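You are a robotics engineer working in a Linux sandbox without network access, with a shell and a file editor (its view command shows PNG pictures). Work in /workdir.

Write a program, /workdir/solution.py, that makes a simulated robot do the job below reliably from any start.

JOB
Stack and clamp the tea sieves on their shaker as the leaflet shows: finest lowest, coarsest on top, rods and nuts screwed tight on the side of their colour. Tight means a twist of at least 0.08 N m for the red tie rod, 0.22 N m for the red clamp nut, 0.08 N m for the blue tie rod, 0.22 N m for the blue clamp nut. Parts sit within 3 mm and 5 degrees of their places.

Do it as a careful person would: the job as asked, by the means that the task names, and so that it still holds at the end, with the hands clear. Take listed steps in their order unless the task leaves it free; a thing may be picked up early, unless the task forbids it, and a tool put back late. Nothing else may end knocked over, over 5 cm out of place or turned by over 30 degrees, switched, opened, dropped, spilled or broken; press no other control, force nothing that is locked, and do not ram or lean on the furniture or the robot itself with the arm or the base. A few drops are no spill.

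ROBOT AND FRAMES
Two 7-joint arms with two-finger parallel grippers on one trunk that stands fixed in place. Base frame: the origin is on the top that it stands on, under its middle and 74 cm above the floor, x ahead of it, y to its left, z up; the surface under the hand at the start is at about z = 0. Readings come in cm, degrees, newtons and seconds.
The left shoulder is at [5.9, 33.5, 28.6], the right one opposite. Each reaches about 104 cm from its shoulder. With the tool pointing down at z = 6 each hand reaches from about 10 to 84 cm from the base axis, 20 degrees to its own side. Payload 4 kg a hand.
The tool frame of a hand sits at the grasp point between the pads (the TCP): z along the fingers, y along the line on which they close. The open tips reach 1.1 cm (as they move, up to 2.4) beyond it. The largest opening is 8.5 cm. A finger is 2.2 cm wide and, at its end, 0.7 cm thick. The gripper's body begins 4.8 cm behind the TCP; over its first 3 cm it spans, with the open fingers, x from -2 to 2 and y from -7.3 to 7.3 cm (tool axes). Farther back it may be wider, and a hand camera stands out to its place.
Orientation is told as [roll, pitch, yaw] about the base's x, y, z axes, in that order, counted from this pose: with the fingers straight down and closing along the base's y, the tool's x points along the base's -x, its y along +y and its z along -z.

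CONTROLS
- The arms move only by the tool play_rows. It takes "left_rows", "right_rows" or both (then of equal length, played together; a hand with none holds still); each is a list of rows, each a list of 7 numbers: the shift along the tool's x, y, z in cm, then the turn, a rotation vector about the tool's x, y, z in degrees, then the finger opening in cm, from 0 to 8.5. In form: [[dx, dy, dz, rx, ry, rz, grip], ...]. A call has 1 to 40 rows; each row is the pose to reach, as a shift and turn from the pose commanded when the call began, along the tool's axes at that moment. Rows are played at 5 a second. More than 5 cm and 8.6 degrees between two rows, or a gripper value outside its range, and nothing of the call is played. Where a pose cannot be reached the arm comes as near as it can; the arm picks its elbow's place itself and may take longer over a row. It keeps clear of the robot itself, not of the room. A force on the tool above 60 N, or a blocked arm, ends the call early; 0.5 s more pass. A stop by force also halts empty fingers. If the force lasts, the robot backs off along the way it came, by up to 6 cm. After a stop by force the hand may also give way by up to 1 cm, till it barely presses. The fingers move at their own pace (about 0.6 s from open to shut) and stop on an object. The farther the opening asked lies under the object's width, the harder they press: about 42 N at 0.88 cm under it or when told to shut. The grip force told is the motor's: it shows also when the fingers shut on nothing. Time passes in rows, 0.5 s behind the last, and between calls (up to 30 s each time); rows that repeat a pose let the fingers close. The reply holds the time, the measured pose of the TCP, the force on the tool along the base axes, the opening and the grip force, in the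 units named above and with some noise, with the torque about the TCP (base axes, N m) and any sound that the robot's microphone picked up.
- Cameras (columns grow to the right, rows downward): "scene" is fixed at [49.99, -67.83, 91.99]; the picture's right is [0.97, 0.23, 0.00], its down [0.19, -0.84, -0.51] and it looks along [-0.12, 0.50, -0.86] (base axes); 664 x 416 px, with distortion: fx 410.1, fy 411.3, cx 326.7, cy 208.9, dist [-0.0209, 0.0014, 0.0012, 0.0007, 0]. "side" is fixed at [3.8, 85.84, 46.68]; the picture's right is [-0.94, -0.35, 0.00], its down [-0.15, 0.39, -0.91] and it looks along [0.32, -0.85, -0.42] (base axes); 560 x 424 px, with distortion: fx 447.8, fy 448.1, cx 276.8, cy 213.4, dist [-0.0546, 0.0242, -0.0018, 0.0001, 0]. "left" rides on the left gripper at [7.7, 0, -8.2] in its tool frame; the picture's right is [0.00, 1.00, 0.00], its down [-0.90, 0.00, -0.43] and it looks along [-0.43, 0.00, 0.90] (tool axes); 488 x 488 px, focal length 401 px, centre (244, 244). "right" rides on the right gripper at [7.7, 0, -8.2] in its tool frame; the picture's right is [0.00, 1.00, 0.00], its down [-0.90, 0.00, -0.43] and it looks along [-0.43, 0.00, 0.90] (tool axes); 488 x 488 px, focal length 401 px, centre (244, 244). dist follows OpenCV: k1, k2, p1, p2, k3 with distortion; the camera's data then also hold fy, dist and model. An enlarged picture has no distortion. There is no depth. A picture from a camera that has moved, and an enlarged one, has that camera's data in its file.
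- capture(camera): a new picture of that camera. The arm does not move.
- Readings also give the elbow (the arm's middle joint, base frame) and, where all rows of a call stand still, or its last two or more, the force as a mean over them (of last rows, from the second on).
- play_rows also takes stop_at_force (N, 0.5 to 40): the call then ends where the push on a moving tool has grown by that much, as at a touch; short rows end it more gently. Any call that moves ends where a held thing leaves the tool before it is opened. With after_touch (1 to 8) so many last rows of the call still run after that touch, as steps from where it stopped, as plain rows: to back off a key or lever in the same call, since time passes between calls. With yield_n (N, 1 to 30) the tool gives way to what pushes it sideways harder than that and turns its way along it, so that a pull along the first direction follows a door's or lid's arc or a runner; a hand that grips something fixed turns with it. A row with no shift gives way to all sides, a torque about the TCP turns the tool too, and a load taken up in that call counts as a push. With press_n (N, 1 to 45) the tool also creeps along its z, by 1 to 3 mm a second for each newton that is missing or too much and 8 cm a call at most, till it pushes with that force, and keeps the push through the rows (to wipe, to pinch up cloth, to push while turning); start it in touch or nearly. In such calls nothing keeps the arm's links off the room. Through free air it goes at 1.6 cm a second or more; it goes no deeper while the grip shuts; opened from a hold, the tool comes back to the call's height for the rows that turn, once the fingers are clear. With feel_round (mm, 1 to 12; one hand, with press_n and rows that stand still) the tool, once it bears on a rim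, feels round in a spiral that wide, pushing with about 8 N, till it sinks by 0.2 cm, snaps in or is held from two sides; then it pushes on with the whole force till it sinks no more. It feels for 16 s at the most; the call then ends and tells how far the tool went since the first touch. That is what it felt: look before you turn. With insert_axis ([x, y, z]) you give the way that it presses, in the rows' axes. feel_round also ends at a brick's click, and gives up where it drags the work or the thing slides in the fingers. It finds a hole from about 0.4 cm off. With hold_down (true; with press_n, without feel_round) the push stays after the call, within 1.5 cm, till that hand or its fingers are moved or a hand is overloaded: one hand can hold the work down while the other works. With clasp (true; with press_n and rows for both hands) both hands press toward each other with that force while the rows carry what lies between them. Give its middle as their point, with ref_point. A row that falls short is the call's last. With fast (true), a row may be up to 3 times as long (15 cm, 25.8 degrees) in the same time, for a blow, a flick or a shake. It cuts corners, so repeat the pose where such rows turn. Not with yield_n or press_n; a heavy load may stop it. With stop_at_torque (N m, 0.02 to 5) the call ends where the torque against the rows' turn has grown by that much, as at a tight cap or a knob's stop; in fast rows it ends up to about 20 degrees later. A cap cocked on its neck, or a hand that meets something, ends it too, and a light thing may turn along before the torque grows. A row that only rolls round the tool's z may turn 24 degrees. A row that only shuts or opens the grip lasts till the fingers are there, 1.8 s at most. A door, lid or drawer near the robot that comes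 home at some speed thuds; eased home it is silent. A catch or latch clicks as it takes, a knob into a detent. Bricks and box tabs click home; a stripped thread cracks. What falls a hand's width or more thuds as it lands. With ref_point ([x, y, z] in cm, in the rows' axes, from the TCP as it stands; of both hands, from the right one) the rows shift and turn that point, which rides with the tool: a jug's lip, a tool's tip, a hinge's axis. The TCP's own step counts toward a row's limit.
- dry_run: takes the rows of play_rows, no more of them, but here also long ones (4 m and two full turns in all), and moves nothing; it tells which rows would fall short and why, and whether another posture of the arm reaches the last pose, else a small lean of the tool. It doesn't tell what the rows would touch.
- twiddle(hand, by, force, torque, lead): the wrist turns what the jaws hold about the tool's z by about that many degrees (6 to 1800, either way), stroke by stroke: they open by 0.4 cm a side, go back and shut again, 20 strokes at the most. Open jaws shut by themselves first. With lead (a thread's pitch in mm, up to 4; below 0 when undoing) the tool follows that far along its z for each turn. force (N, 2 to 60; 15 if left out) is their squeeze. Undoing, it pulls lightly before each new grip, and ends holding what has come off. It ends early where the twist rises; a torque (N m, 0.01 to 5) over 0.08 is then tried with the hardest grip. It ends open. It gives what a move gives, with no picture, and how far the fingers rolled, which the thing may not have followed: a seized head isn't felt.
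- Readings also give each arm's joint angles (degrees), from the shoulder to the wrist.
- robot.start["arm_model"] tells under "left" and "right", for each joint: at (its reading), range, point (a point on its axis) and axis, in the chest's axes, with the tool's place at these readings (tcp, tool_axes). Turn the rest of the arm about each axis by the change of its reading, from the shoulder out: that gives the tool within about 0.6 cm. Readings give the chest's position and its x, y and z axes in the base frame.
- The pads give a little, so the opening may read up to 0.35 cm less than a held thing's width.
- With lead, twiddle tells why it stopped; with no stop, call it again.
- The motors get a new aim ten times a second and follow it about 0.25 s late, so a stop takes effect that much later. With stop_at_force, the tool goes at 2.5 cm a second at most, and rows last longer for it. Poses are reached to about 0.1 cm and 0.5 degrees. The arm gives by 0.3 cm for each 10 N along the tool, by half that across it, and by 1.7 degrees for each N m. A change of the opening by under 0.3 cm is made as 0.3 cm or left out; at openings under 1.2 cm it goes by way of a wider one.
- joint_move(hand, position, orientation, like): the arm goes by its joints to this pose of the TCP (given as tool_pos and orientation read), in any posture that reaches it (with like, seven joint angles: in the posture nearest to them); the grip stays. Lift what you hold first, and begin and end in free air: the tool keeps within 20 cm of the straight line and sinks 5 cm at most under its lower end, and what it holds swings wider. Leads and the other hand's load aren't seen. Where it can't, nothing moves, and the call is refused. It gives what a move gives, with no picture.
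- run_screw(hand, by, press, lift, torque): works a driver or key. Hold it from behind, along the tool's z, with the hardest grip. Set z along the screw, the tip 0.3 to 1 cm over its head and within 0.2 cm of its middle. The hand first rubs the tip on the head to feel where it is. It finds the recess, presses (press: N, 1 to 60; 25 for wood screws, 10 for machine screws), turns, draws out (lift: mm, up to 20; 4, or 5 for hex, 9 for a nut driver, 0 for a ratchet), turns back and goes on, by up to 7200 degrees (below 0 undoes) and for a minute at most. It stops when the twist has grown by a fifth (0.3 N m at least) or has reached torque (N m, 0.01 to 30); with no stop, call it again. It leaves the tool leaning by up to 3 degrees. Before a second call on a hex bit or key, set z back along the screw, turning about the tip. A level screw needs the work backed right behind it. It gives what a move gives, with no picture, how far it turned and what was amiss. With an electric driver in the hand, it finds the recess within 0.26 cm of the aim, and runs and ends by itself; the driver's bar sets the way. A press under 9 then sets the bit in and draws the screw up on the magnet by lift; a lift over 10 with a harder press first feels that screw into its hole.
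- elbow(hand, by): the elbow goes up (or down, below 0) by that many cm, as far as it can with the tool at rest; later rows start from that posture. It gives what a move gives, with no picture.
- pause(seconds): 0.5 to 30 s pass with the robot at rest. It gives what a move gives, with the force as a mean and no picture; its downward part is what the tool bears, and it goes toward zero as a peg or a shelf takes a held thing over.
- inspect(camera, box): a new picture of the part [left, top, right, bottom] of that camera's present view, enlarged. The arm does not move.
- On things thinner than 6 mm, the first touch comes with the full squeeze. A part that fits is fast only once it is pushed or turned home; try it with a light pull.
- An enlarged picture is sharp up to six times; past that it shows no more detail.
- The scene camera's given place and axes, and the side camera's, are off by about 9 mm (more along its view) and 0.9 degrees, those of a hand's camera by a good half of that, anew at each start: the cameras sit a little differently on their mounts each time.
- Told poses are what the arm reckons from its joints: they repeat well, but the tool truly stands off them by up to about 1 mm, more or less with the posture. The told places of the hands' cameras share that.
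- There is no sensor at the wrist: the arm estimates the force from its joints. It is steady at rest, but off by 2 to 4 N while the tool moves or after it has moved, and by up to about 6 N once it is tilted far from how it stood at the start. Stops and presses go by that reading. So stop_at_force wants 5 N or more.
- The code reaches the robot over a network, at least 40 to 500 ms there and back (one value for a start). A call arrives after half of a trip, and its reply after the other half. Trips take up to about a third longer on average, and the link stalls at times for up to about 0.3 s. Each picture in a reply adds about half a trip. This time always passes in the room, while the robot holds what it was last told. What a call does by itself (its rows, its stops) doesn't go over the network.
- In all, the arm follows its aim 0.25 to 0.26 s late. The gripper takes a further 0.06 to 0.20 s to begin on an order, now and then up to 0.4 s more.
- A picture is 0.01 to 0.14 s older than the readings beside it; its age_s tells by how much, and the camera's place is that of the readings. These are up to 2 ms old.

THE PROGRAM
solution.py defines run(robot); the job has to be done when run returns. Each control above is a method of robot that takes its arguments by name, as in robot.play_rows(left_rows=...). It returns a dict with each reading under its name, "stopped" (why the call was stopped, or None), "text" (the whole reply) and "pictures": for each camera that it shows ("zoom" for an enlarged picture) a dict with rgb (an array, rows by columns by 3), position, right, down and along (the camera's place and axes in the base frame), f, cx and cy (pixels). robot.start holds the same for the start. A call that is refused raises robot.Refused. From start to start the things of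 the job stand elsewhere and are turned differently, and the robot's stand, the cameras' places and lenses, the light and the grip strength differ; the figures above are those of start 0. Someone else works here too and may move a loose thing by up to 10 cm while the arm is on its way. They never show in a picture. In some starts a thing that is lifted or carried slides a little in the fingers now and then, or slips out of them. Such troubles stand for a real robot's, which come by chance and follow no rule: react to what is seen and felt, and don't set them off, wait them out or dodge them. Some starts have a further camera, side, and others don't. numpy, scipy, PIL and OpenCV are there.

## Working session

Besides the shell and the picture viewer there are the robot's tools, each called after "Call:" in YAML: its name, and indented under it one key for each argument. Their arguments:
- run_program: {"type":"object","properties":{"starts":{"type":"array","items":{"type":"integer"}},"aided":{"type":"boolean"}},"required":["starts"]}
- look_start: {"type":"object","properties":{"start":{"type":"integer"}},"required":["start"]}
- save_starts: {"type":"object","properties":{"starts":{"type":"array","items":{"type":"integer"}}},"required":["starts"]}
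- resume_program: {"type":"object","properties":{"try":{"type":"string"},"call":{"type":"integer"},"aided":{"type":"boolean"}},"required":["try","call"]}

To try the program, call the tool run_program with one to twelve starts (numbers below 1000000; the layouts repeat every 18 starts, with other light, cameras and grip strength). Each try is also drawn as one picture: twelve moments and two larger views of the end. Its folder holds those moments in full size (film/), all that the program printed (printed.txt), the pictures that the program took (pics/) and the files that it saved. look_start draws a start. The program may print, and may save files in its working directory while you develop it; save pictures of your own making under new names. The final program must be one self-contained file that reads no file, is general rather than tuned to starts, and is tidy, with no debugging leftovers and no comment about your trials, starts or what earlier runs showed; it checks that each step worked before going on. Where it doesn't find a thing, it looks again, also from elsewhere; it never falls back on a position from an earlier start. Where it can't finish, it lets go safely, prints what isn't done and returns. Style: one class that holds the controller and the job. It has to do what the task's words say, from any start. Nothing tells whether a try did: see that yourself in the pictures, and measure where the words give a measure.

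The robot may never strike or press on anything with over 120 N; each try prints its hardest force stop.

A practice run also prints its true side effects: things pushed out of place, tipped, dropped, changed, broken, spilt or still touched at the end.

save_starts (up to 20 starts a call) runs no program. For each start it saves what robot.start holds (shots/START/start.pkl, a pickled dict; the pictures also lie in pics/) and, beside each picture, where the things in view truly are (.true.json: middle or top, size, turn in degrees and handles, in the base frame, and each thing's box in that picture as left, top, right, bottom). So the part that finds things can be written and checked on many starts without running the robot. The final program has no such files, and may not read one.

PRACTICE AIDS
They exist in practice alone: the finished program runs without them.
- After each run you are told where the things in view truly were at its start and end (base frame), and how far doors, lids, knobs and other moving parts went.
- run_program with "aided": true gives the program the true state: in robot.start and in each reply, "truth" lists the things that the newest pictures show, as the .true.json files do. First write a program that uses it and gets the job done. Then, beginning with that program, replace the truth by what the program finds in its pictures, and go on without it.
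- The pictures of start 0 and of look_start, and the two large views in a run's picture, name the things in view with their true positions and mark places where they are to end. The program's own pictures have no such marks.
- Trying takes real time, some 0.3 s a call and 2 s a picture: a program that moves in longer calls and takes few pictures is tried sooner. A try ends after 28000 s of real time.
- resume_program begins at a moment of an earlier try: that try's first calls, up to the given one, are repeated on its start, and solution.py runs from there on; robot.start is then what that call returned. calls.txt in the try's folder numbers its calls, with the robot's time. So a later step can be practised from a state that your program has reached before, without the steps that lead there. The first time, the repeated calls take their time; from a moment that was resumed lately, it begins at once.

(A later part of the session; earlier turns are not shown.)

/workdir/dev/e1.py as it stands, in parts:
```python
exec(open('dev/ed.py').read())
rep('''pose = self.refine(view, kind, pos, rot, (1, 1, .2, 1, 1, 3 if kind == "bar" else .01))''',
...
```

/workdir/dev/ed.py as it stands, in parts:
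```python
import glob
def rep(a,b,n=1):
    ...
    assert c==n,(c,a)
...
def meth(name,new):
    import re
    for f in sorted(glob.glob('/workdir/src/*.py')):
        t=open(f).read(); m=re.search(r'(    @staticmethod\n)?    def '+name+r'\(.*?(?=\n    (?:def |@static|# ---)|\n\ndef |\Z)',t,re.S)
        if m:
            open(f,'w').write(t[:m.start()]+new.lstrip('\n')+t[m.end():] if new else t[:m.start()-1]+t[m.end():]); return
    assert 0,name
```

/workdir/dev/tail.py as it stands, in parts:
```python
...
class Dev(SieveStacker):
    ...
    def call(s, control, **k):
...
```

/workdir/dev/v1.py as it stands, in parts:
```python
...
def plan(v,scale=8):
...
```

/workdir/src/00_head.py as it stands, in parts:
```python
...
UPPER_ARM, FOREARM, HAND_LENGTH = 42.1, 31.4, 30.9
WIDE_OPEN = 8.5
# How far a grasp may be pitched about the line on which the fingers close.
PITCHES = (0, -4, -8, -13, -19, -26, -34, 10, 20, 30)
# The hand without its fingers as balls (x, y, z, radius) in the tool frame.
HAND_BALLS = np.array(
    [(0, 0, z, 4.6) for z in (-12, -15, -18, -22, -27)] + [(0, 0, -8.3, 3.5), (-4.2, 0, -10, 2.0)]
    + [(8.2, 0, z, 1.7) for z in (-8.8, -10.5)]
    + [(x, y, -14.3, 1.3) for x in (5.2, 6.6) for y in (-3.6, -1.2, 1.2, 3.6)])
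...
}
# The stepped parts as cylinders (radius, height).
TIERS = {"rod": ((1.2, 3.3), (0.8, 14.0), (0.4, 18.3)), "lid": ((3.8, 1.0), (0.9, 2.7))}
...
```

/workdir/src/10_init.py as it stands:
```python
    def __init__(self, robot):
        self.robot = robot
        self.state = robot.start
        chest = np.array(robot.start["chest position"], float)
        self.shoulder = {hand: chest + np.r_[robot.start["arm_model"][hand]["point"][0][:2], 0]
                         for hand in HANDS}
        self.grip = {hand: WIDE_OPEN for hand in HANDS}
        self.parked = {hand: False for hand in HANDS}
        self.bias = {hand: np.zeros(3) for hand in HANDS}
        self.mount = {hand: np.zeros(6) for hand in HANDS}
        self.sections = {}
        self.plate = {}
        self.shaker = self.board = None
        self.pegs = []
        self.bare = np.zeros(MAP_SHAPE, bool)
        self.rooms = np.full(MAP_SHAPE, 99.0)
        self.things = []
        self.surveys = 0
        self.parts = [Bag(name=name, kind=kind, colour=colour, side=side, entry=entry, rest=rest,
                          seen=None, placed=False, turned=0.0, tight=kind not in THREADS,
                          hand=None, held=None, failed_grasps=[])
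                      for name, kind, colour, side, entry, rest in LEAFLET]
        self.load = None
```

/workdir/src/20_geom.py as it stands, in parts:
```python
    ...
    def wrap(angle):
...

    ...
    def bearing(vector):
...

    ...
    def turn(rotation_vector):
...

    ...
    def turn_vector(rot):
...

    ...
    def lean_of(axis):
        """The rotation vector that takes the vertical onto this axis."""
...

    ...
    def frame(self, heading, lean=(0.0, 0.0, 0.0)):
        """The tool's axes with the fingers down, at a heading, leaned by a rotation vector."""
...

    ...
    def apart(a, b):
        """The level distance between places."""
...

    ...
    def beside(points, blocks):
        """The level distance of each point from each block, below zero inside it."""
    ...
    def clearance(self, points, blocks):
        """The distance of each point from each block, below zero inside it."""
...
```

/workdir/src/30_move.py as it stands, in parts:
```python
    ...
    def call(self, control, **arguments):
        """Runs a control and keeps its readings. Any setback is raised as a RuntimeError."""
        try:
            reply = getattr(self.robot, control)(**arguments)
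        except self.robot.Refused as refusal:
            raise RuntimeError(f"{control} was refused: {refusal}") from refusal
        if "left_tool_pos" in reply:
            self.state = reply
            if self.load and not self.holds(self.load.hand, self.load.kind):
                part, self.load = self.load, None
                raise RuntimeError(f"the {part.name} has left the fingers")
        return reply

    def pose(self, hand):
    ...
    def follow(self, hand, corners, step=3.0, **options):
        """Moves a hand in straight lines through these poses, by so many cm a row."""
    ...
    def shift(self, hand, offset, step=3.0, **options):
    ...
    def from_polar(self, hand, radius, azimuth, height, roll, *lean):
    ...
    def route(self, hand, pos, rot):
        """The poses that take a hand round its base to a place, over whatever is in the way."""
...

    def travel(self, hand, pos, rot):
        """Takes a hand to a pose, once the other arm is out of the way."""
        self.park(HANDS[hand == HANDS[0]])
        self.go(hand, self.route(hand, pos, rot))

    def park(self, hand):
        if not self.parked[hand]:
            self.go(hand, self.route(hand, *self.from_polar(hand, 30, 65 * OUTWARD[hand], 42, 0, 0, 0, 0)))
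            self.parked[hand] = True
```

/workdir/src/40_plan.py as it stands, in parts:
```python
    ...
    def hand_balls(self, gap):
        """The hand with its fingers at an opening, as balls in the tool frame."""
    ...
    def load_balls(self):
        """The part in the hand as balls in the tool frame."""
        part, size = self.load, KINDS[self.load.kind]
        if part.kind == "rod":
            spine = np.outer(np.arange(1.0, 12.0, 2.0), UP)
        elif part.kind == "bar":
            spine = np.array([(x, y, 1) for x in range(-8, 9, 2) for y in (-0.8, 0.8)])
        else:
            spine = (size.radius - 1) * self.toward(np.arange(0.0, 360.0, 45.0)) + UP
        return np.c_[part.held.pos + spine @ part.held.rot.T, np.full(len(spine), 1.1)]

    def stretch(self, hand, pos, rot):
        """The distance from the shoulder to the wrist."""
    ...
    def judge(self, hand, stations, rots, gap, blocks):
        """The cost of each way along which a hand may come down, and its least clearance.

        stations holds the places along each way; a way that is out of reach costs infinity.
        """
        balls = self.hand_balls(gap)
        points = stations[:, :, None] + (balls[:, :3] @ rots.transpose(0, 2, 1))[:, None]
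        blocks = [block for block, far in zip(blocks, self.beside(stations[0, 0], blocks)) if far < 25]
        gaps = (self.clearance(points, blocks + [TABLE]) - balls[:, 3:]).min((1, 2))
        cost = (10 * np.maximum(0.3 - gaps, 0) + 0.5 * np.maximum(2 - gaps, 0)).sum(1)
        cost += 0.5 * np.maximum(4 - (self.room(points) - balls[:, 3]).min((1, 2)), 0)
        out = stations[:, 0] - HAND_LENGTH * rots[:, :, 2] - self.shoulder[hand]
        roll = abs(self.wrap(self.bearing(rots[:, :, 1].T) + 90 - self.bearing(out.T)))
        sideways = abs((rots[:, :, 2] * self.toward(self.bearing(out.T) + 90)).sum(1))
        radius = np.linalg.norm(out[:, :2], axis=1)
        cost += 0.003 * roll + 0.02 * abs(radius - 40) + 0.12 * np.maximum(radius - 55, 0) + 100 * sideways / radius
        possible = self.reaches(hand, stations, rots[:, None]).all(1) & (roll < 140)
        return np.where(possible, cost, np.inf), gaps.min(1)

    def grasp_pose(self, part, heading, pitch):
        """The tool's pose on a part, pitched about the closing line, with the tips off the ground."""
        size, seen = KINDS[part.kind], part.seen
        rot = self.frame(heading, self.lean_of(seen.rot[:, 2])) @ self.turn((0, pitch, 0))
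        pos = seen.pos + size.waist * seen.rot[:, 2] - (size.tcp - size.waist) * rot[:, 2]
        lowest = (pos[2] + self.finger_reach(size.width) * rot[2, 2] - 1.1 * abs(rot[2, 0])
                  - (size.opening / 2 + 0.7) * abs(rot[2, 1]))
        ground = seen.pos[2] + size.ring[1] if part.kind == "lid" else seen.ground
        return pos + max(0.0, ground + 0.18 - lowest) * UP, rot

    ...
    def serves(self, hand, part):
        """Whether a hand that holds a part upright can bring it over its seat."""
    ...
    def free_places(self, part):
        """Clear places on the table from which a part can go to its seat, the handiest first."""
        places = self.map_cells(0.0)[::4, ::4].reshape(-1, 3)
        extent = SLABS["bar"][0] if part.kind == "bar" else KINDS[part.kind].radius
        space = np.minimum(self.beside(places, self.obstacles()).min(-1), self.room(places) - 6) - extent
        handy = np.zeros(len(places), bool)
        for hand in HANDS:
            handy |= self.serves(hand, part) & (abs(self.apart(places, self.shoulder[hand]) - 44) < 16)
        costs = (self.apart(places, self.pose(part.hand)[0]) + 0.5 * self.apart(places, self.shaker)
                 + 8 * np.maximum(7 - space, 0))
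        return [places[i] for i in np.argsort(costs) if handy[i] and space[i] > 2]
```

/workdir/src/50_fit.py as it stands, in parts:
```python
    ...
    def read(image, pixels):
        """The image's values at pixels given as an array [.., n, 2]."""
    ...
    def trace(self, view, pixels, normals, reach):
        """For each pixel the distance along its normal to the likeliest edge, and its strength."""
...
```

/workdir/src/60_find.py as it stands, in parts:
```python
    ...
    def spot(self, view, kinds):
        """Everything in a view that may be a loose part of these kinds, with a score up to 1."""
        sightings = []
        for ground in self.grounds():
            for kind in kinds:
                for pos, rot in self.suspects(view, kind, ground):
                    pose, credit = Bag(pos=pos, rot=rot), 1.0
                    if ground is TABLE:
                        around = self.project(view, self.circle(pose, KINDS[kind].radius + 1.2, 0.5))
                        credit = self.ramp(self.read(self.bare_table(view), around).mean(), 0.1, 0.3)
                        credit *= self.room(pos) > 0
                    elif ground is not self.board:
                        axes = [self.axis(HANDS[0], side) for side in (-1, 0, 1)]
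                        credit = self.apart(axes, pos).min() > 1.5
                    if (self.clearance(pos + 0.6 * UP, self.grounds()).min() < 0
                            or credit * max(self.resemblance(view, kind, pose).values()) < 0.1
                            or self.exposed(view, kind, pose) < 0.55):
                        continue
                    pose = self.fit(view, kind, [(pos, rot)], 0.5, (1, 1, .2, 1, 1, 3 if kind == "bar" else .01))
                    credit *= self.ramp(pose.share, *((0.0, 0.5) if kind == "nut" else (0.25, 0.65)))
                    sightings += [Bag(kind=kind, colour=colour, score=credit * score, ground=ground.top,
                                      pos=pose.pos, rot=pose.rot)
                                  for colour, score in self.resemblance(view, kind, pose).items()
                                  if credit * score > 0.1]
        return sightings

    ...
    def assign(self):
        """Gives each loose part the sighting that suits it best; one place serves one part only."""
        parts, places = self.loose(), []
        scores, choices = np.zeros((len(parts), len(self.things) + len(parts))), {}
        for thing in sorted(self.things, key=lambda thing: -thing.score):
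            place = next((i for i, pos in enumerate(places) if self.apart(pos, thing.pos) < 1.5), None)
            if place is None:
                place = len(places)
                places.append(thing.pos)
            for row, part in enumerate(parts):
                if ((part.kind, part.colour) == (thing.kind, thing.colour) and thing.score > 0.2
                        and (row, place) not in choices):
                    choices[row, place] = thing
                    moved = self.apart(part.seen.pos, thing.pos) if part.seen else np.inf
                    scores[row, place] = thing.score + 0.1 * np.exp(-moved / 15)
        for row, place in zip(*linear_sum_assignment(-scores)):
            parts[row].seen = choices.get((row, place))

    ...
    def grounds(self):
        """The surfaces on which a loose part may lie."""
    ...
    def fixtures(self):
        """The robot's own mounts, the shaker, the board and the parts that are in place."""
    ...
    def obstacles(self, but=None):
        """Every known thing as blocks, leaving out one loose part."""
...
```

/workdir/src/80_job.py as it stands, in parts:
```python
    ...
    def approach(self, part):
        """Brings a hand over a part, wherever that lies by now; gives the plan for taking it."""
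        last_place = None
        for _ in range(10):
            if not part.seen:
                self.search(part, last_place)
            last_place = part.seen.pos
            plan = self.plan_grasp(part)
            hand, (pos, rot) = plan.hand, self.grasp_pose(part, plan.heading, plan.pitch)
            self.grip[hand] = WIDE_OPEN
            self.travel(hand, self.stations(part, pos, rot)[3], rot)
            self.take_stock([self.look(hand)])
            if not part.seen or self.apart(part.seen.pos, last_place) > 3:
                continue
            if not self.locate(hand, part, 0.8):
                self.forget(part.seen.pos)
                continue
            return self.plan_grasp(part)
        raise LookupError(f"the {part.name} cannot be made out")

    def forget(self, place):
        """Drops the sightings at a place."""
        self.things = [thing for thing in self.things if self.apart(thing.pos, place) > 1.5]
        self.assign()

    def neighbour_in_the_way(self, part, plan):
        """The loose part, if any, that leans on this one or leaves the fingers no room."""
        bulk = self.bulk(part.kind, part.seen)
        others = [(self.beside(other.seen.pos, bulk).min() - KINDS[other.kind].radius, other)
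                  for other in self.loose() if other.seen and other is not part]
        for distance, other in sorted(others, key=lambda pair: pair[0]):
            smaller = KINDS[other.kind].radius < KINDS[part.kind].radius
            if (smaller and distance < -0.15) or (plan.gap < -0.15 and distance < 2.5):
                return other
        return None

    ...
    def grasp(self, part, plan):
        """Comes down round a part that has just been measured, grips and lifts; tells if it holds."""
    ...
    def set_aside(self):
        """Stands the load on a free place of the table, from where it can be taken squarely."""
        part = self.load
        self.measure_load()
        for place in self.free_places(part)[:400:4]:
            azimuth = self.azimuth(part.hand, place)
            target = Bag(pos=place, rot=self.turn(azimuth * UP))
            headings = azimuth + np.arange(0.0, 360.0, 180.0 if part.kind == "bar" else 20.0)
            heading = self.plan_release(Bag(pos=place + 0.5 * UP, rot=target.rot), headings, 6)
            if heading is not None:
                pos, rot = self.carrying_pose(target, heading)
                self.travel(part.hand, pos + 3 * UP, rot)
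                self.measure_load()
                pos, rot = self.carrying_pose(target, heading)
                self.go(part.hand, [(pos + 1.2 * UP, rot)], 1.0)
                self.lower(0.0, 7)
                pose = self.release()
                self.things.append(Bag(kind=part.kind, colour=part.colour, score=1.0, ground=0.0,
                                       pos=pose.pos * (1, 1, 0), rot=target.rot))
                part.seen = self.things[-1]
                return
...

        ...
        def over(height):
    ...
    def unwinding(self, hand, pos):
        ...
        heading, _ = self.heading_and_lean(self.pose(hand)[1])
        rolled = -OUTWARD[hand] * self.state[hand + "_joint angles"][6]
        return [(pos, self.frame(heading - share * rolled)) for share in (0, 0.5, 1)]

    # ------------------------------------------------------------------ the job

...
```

```bash
cd /workdir && cp -r src src_v1 && cat > dev/e2.py <<'EOF'
exec(open('dev/ed.py').read())
# ---------------- motion
rep('''WIDE_OPEN = 8.5
''','''WIDE_OPEN = 8.5
# Where an idle hand waits (radius, outward azimuth, height), and its joints there.
PARKING, PARKED_JOINTS = (31.4, 25, 40), [-25, 0, 0, 90, 0, 90, 0]
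# The vantage points of a survey: radius, outward azimuth, outward roll and lean. Like the parking
# place they keep close beside the arms' bases, since a wall may stand next to the table.
LOOKOUTS = ((24, -65, 0, -20), (34, -22, 0, -20), (34, 25, 0, -20), (33, 25, -62, 0))
''')
meth('go','''
    def is_at(self, hand, pos, rot):
        here, axes = self.pose(hand)
        return np.linalg.norm(pos - here) < 1.0 and np.linalg.norm(self.turn_vector(rot @ axes.T)) < 3

    def go(self, hand, corners, step=3.0, **options):
        """Follows poses through free air and checks that the hand got to the last."""
        stopped = self.follow(hand, corners, step, **options)
        if not self.is_at(hand, *corners[-1]):
            raise RuntimeError(f"the {hand} hand did not get to its place ({stopped or 'out of reach'})")
''')
rep('''        rolled = -OUTWARD[hand] * self.state[hand + "_joint angles"][6]
        if abs(start[3]) > 120 and abs(rolled) > 120:
            start[3] = rolled + self.wrap(start[3] - rolled)
''','''        for values, roll in ((start, self.roll(hand)), (end, self.wrist_angles(hand, pos, rot)[2])):
            values[3] = roll + self.wrap(values[3] - roll)
''')
rep('''        rolled = -OUTWARD[hand] * self.state[hand + "_joint angles"][6]
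        return [(pos, self.frame(heading - share * rolled))''','''        return [(pos, self.frame(heading - share * self.roll(hand)))''')
meth('holds','''
    def roll(self, hand):
        return -OUTWARD[hand] * self.state[hand + "_joint angles"][6]

    def twist(self, hand):
        """How far the arm is wound up; that happens whenever it swings with a joint stretched."""
        joints = self.state[hand + "_joint angles"]
        return max(abs(joints[2]), abs(joints[4]) - abs(self.wrist_angles(hand, *self.pose(hand))[0]))

    def holds(self, hand, size):
        return (size.squeeze + 0.15 < self.gap(hand) < size.width + 0.45
                and self.state[hand + "_grip_force"] > 4)
''')
rep('''            if self.load and not self.holds(self.load.hand, self.load.kind):
                part, self.load = self.load, None
''','''            if self.load and not self.holds(self.load.hand, self.load.size):
                part, self.load = self.load, None
                part.astray, part.last_place = True, self.pose(part.hand)[0]
''')
meth('travel','''
    def travel(self, hand, pos, rot):
        """Takes a hand to a pose, once the other arm is out of the way and this one is not wound up."""
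        self.park(HANDS[hand == HANDS[0]])
        limit = 90 if self.load else 55
        if self.twist(hand) < limit:
            stopped = self.follow(hand, self.route(hand, pos, rot))
            if stopped:
                raise RuntimeError(f"the {hand} hand met something ({stopped})")
            if self.is_at(hand, pos, rot) and self.twist(hand) < limit:
                return
        self.park(hand)
        self.go(hand, self.route(hand, pos, rot))
''')
meth('park','''
    def park(self, hand):
        """Takes a hand to its parking place, where the upper arm stands upright, and unwinds the arm."""
        if self.parked[hand]:
            return
        radius, azimuth, height = PARKING
        pos, rot = self.from_polar(hand, radius, azimuth * OUTWARD[hand], height, 0, 0, 0, 0)
        self.follow(hand, self.route(hand, pos, rot))
        if not self.is_at(hand, pos, rot):
            self.shift(hand, (height - self.pose(hand)[0][2]) * UP)
        if self.twist(hand) > 15 or not self.is_at(hand, pos, rot):
            yaw = self.wrap(azimuth * OUTWARD[hand] + 180)
            self.call("joint_move", hand=hand, position=pos.tolist(), orientation=[0, 0, yaw],
                      like=PARKED_JOINTS)
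        self.parked[hand] = True
''')
meth('reaches','''
    def wrist_angles(self, hand, pos, rot):
        """The swivel, bend and roll of the wrist at these poses, with the elbow straight up."""
        wrist = pos - HAND_LENGTH * rot[..., 2] - self.shoulder[hand]
        span, out = (np.linalg.norm(wrist[..., :n], axis=-1, keepdims=True) for n in (3, 2))
        fold = (FOREARM ** 2 + span ** 2 - UPPER_ARM ** 2) / (2 * FOREARM * span)
        slope = np.arctan2(wrist[..., 2:], out) - np.arccos(np.clip(fold, -1, 1))
        forearm = np.cos(slope) * wrist * (1, 1, 0) / out + np.sin(slope) * UP
        side = np.cross(wrist / out, UP)
        along, across, under = (np.einsum("...i,...ij->j...", vector, rot)
                                for vector in (forearm, side, np.cross(forearm, side)))
        return np.degrees([np.arctan2(across[2], under[2]), np.arccos(np.clip(along[2], -1, 1)),
                           np.arctan2(along[1], along[0])])

    def reaches(self, hand, pos, rot):
        """Which poses the arm takes up without nearing the end of a joint's range, the last apart."""
        span = self.stretch(hand, pos, rot)
        out = self.apart(pos - HAND_LENGTH * rot[..., 2], self.shoulder[hand])
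        swivel, bend, _ = self.wrist_angles(hand, pos, rot)
        return (span > 25.6) & (span < 70.5) & (out > 14) & (bend < 110) & (abs(swivel) < 115)
''')
rep('''        roll = abs(self.wrap(self.bearing(rots[:, :, 1].T) + 90 - self.bearing(out.T)))
''','''        roll = abs(self.wrist_angles(hand, stations[:, 0], rots)[2])
''')
rep('''if far < 25]''','''if far < 40]''')
# ---------------- parts
rep('''hand=None, held=None, failed_grasps=[])''','''size=KINDS[kind], hand=None, held=None, failed_grasps=[],
                          astray=False, last_place=None)''')
rep('''# The stepped parts''','''# A lid that has tipped over is taken by its rim.
RIM_GRIP = KINDS["lid"]._replace(width=7.55, opening=8.5, squeeze=6.8, waist=0.75, tcp=1.4)
# Beyond this tilt a part counts as tipped over.
TIPPED = 40
# The stepped parts''')
rep('''size, seen = KINDS[part.kind], part.seen
        rot = self.frame(heading''','''size, seen = part.size, part.seen
        rot = self.frame(heading''')
rep('''if part.kind == "lid" else seen.ground''','''if size is KINDS["lid"] else seen.ground''')
meth('plan_grasp','''
    def grasp_ways(self, part):
        """The headings and pitches worth trying; round a tipped part the fingers close on the level."""
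        tilt = self.tilt(part.seen.rot)
        headings = np.arange(0.0, 360.0, 9.0)
        if part.kind == "bar" or TIPPED < tilt < 170:
            headings = self.bearing(part.seen.rot[:, 0 if part.kind == "bar" else 2]) + np.r_[0.0, 180.0]
        pitches = range(-180, 180, 5) if tilt > TIPPED else PITCHES
        return [(heading, pitch) for heading in headings for pitch in pitches if abs(abs(pitch) - tilt) < 75]

    def plan_grasp(self, part):
        """The best hand, heading and pitch with which to take a part."""
        tipped = self.tilt(part.seen.rot) > TIPPED
        part.size = RIM_GRIP if part.kind == "lid" and tipped else KINDS[part.kind]
        ways = self.grasp_ways(part)
        poses = [self.grasp_pose(part, *way) for way in ways]
        stations = np.array([self.stations(part, *pose) for pose in poses])
        rots = np.array([rot for _, rot in poses])
        plans = []
        for hand in HANDS:
            costs, gaps = self.judge(hand, stations, rots, part.size.opening, self.obstacles(part))
            detour = 0 if tipped or self.serves(hand, part) else 4
            for (heading, pitch), cost, gap, rot in zip(ways, costs, gaps, rots):
                cost += max(detour, min(abs(pitch) * (0.25 if part.kind == "sieve" else 0.04), 1.2))
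                cost += 0.04 * abs(pitch) + 0.15 * max(abs(pitch - 10) - 45, 0) + 0.02 * self.tilt(-rot)
                cost += sum(3 for tried, axes in part.failed_grasps
                            if tried == hand and np.trace(axes.T @ rot) > 2.8)
                plans.append(Bag(hand=hand, heading=heading, pitch=pitch, rot=rot, cost=cost, gap=gap))
        best = min(plans, key=lambda plan: plan.cost)
        if best.cost == np.inf:
            raise RuntimeError(f"the {part.name} is out of reach")
        return best
''')
meth('carrying_pose','''
    def carrying_pose(self, target, heading, tilt=0.0):
        """The tool's pose that holds the load at a target's place: upright, or short of that by a tilt."""
        held, rot = self.load.held, self.frame(heading)
        lean = self.lean_of(rot @ held.rot[:, 2])
        rot = self.turn(lean * (tilt / (np.linalg.norm(lean) + 1e-9) - 1)) @ rot
        if self.load.kind == "bar":
            askew = self.bearing(target.rot[:, 0]) - self.bearing(rot @ held.rot[:, 0])
            rot = self.turn(self.wrap(2 * askew) / 2 * UP) @ rot
        return target.pos - rot @ held.pos, rot

    def resting_pose(self, target, heading, tilt):
        """The carrying pose at which the load, or else the fingers, are just about on the table."""
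        part = self.load
        pos, rot = self.carrying_pose(target, heading, tilt)
        balls = self.hand_balls(part.size.width)[len(HAND_BALLS):]
        lowest = min(self.underside(part.kind, Bag(pos=target.pos, rot=rot @ part.held.rot)),
                     (pos[2] + balls[:, :3] @ rot[2] - balls[:, 3]).min())
        return pos - lowest * UP, rot
''')
meth('plan_release','''
    def plan_release(self, headings, poses, rise):
        """The best of these headings for bringing the load down from a height to its pose, or None."""
        stations = np.array([pos + np.outer(np.linspace(0, rise, 2 + int(rise)), UP) for pos, _ in poses])
        costs, gaps = self.judge(self.load.hand, stations, np.array([rot for _, rot in poses]),
                                 self.load.size.opening, self.obstacles())
        costs[gaps < 0.15] = np.inf
        return (headings[costs.argmin()] if costs.min() < np.inf else None), costs.min()

    def plan_set_down(self):
        """The target, heading and tilt for putting the load on the table, as upright as can be.

        A disc let go at up to 65 degrees settles upright. If even that is out of reach, the part
        is laid down as it lay, with room round it for a better grasp.
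        """
        part = self.load
        places = self.free_places(part)[:600:4]
        for tilt in (0, 90) if part.kind == "rod" else (0, 20, 35, 45, 55, 60, 65, 180):
            plans = []
            for place in places:
                azimuth = self.azimuth(part.hand, place)
                target = Bag(pos=place, rot=self.turn(azimuth * UP))
                headings = azimuth + np.arange(0.0, 360.0, 180.0 if part.kind == "bar" else 20.0)
                poses = [self.resting_pose(target, heading, tilt) for heading in headings]
                heading, cost = self.plan_release(headings, [(pos + 0.3 * UP, rot) for pos, rot in poses], 6)
                if heading is not None:
                    plans.append((cost + 0.05 * len(plans), target, heading, tilt))
                if len(plans) > 20:
                    break
            if plans:
                return min(plans, key=lambda plan: plan[0])[1:]
        raise LookupError(f"there is no room to put the {part.name} down")
''')
rep('''        extent = SLABS["bar"][0] if part.kind == "bar" else KINDS[part.kind].radius
''','''        extent = SLABS["bar"][0] if part.kind in ("bar", "rod") else part.size.radius
''')
rep('''part, size = self.load, KINDS[self.load.kind]
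        if''','''part, size = self.load, self.load.size
        if''')
meth('bulk','''
    @staticmethod
    def middle(kind, pose):
        return pose.pos + KINDS[kind].height / 2 * pose.rot[:, 2]

    @staticmethod
    def underside(kind, pose):
        """The height of a part's lowest point."""
        if kind in SLABS:
            return pose.pos[2] - abs(pose.rot[2, :2]) @ SLABS[kind][:2]
        return pose.pos[2] + min(height * pose.rot[2, 2] - radius * np.hypot(*pose.rot[:2, 2])
                                 for radius, height in SECTIONS[kind])

    def bulk(self, kind, pose):
        """A part as blocks."""
        size, slant = KINDS[kind], np.hypot(*pose.rot[:2, 2])
        if kind in TIERS and self.tilt(pose.rot) < 8:
            return [Block(*pose.pos[:2], 0, 0, 0, radius, pose.pos[2] + height)
                    for radius, height in TIERS[kind]]
        middle = self.middle(kind, pose)
        top = middle[2] + size.height / 2 * abs(pose.rot[2, 2]) + size.radius * slant
        if kind == "bar":
            return [Block(*middle[:2], self.bearing(pose.rot[:, 0]), *SLABS["bar"][:2], 0, top)]
        return [Block(*middle[:2], self.bearing(pose.rot[:, 2]), size.height / 2 * slant, 0, size.radius, top)]

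    def ground_under(self, part, pose):
        """The height of the surface under the middle of a part at a pose."""
        middle, blocks = self.middle(part.kind, pose), self.fixtures()
        return max([0.0] + [block.top for block, distance in zip(blocks, self.beside(middle, blocks))
                            if distance < 0 and block.top < middle[2]])

    def note(self, part, pose):
        """Records where a part lies, in place of any other sighting there."""
        self.forget(pose.pos)
        part.seen = Bag(kind=part.kind, colour=part.colour, score=1.0, pos=pose.pos, rot=pose.rot,
                        ground=self.ground_under(part, pose))
        self.things.append(part.seen)
        self.assign()

    def forget(self, place):
        """Drops the sightings at a place."""
        self.things = [thing for thing in self.things if self.apart(thing.pos, place) > 1.5]
        self.assign()
''')
rep('''    def forget(self, place):
        """Drops the sightings at a place."""
        self.things = [thing for thing in self.things if self.apart(thing.pos, place) > 1.5]
        self.assign()

    def neighbour''','''    def neighbour''')
rep('''            place = next((i for i, pos in enumerate(places) if self.apart(pos, thing.pos) < 1.5), None)
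            if place is None:
                place = len(places)
                places.append(thing.pos)
''','''            place = next((i for i, other in enumerate(places) if overlap(thing, other)), len(places))
            if place == len(places):
                places.append(thing)
''')
rep('''one place serves one part only."""
''','''one place serves one part only."""
        def overlap(weaker, stronger):
            reach = max(KINDS[weaker.kind].radius, KINDS[stronger.kind].radius) + 0.3
            return self.apart(weaker.pos, stronger.pos) < (reach if weaker.score < 0.6 else 1.5)

''')
rep('''self.clearance(pos + 0.6 * UP, self.grounds())''','''self.clearance(pos + 0.6 * UP, self.fixtures())''')
EOF
python3 dev/e2.py; grep -h "seated" -B1 runs/01[34]*/log.txt | grep measure | sed 's/.*view#[0-9]* \([a-z]*\) .*sh\(.*\)>/\1 \2/' | sort | awk '{a[$1]=a[$1]" "$2} END{for(k in a)print k,substr(a[k],1,60)}'; echo; grep -h " measure view" runs/01[34]*/log.txt | grep -v "0.60 ->" | sed 's/.*view#[0-9]* \([a-z]*\) .*sh\(.*\)>/\1 \2/' | sort | awk '{a[$1]=a[$1]" "$2} END{for(k in a)print k,substr(a[k],1,60)}'
```

```text
sieve  0.61 0.64 0.65 0.66 0.67 0.68 0.69 0.70 0.70 0.71 0.71 0.71
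rod  0.68 0.75 0.76 0.77 0.77 0.78 0.79 0.79 0.79 0.79 0.79 0.79
washer  0.74 0.75 0.76 0.76 0.76 0.78 0.80 0.80
nut  0.64 0.65 0.68 0.69 0.70 0.71 0.71 0.73
buffer  0.76 0.79 0.80 0.81 0.82 0.83 0.84 0.84
lid  0.70 0.72 0.74 0.78 0.80 0.81
bar  0.72 0.72 0.75 0.76 0.82

sieve  0.57 0.59 0.64 0.65 0.65 0.67 0.68 0.68 0.68 0.68 0.68 0.68
rod  0.73 0.75 0.75 0.76 0.76 0.77 0.79 0.79 0.80 0.80 0.80 0.80
washer  0.81 0.82 0.86 0.87 0.89 0.90 0.91 0.92 0.92 0.93 0.93 0.93
nut  0.56 0.59 0.63 0.64 0.65 0.65 0.66 0.66 0.67 0.69 0.70 0.70
buffer  0.88 0.89 0.89 0.92 0.92 0.92 0.92 0.93 0.93 0.93 0.93 0.93
lid  0.63 0.66 0.69 0.70 0.72 0.72 0.72 0.74 0.75 0.76 0.77 0.81
bar  0.82 0.94 0.94 0.95 0.97 0.97 0.98 0.98 0.98 0.99 0.99 1.00
```

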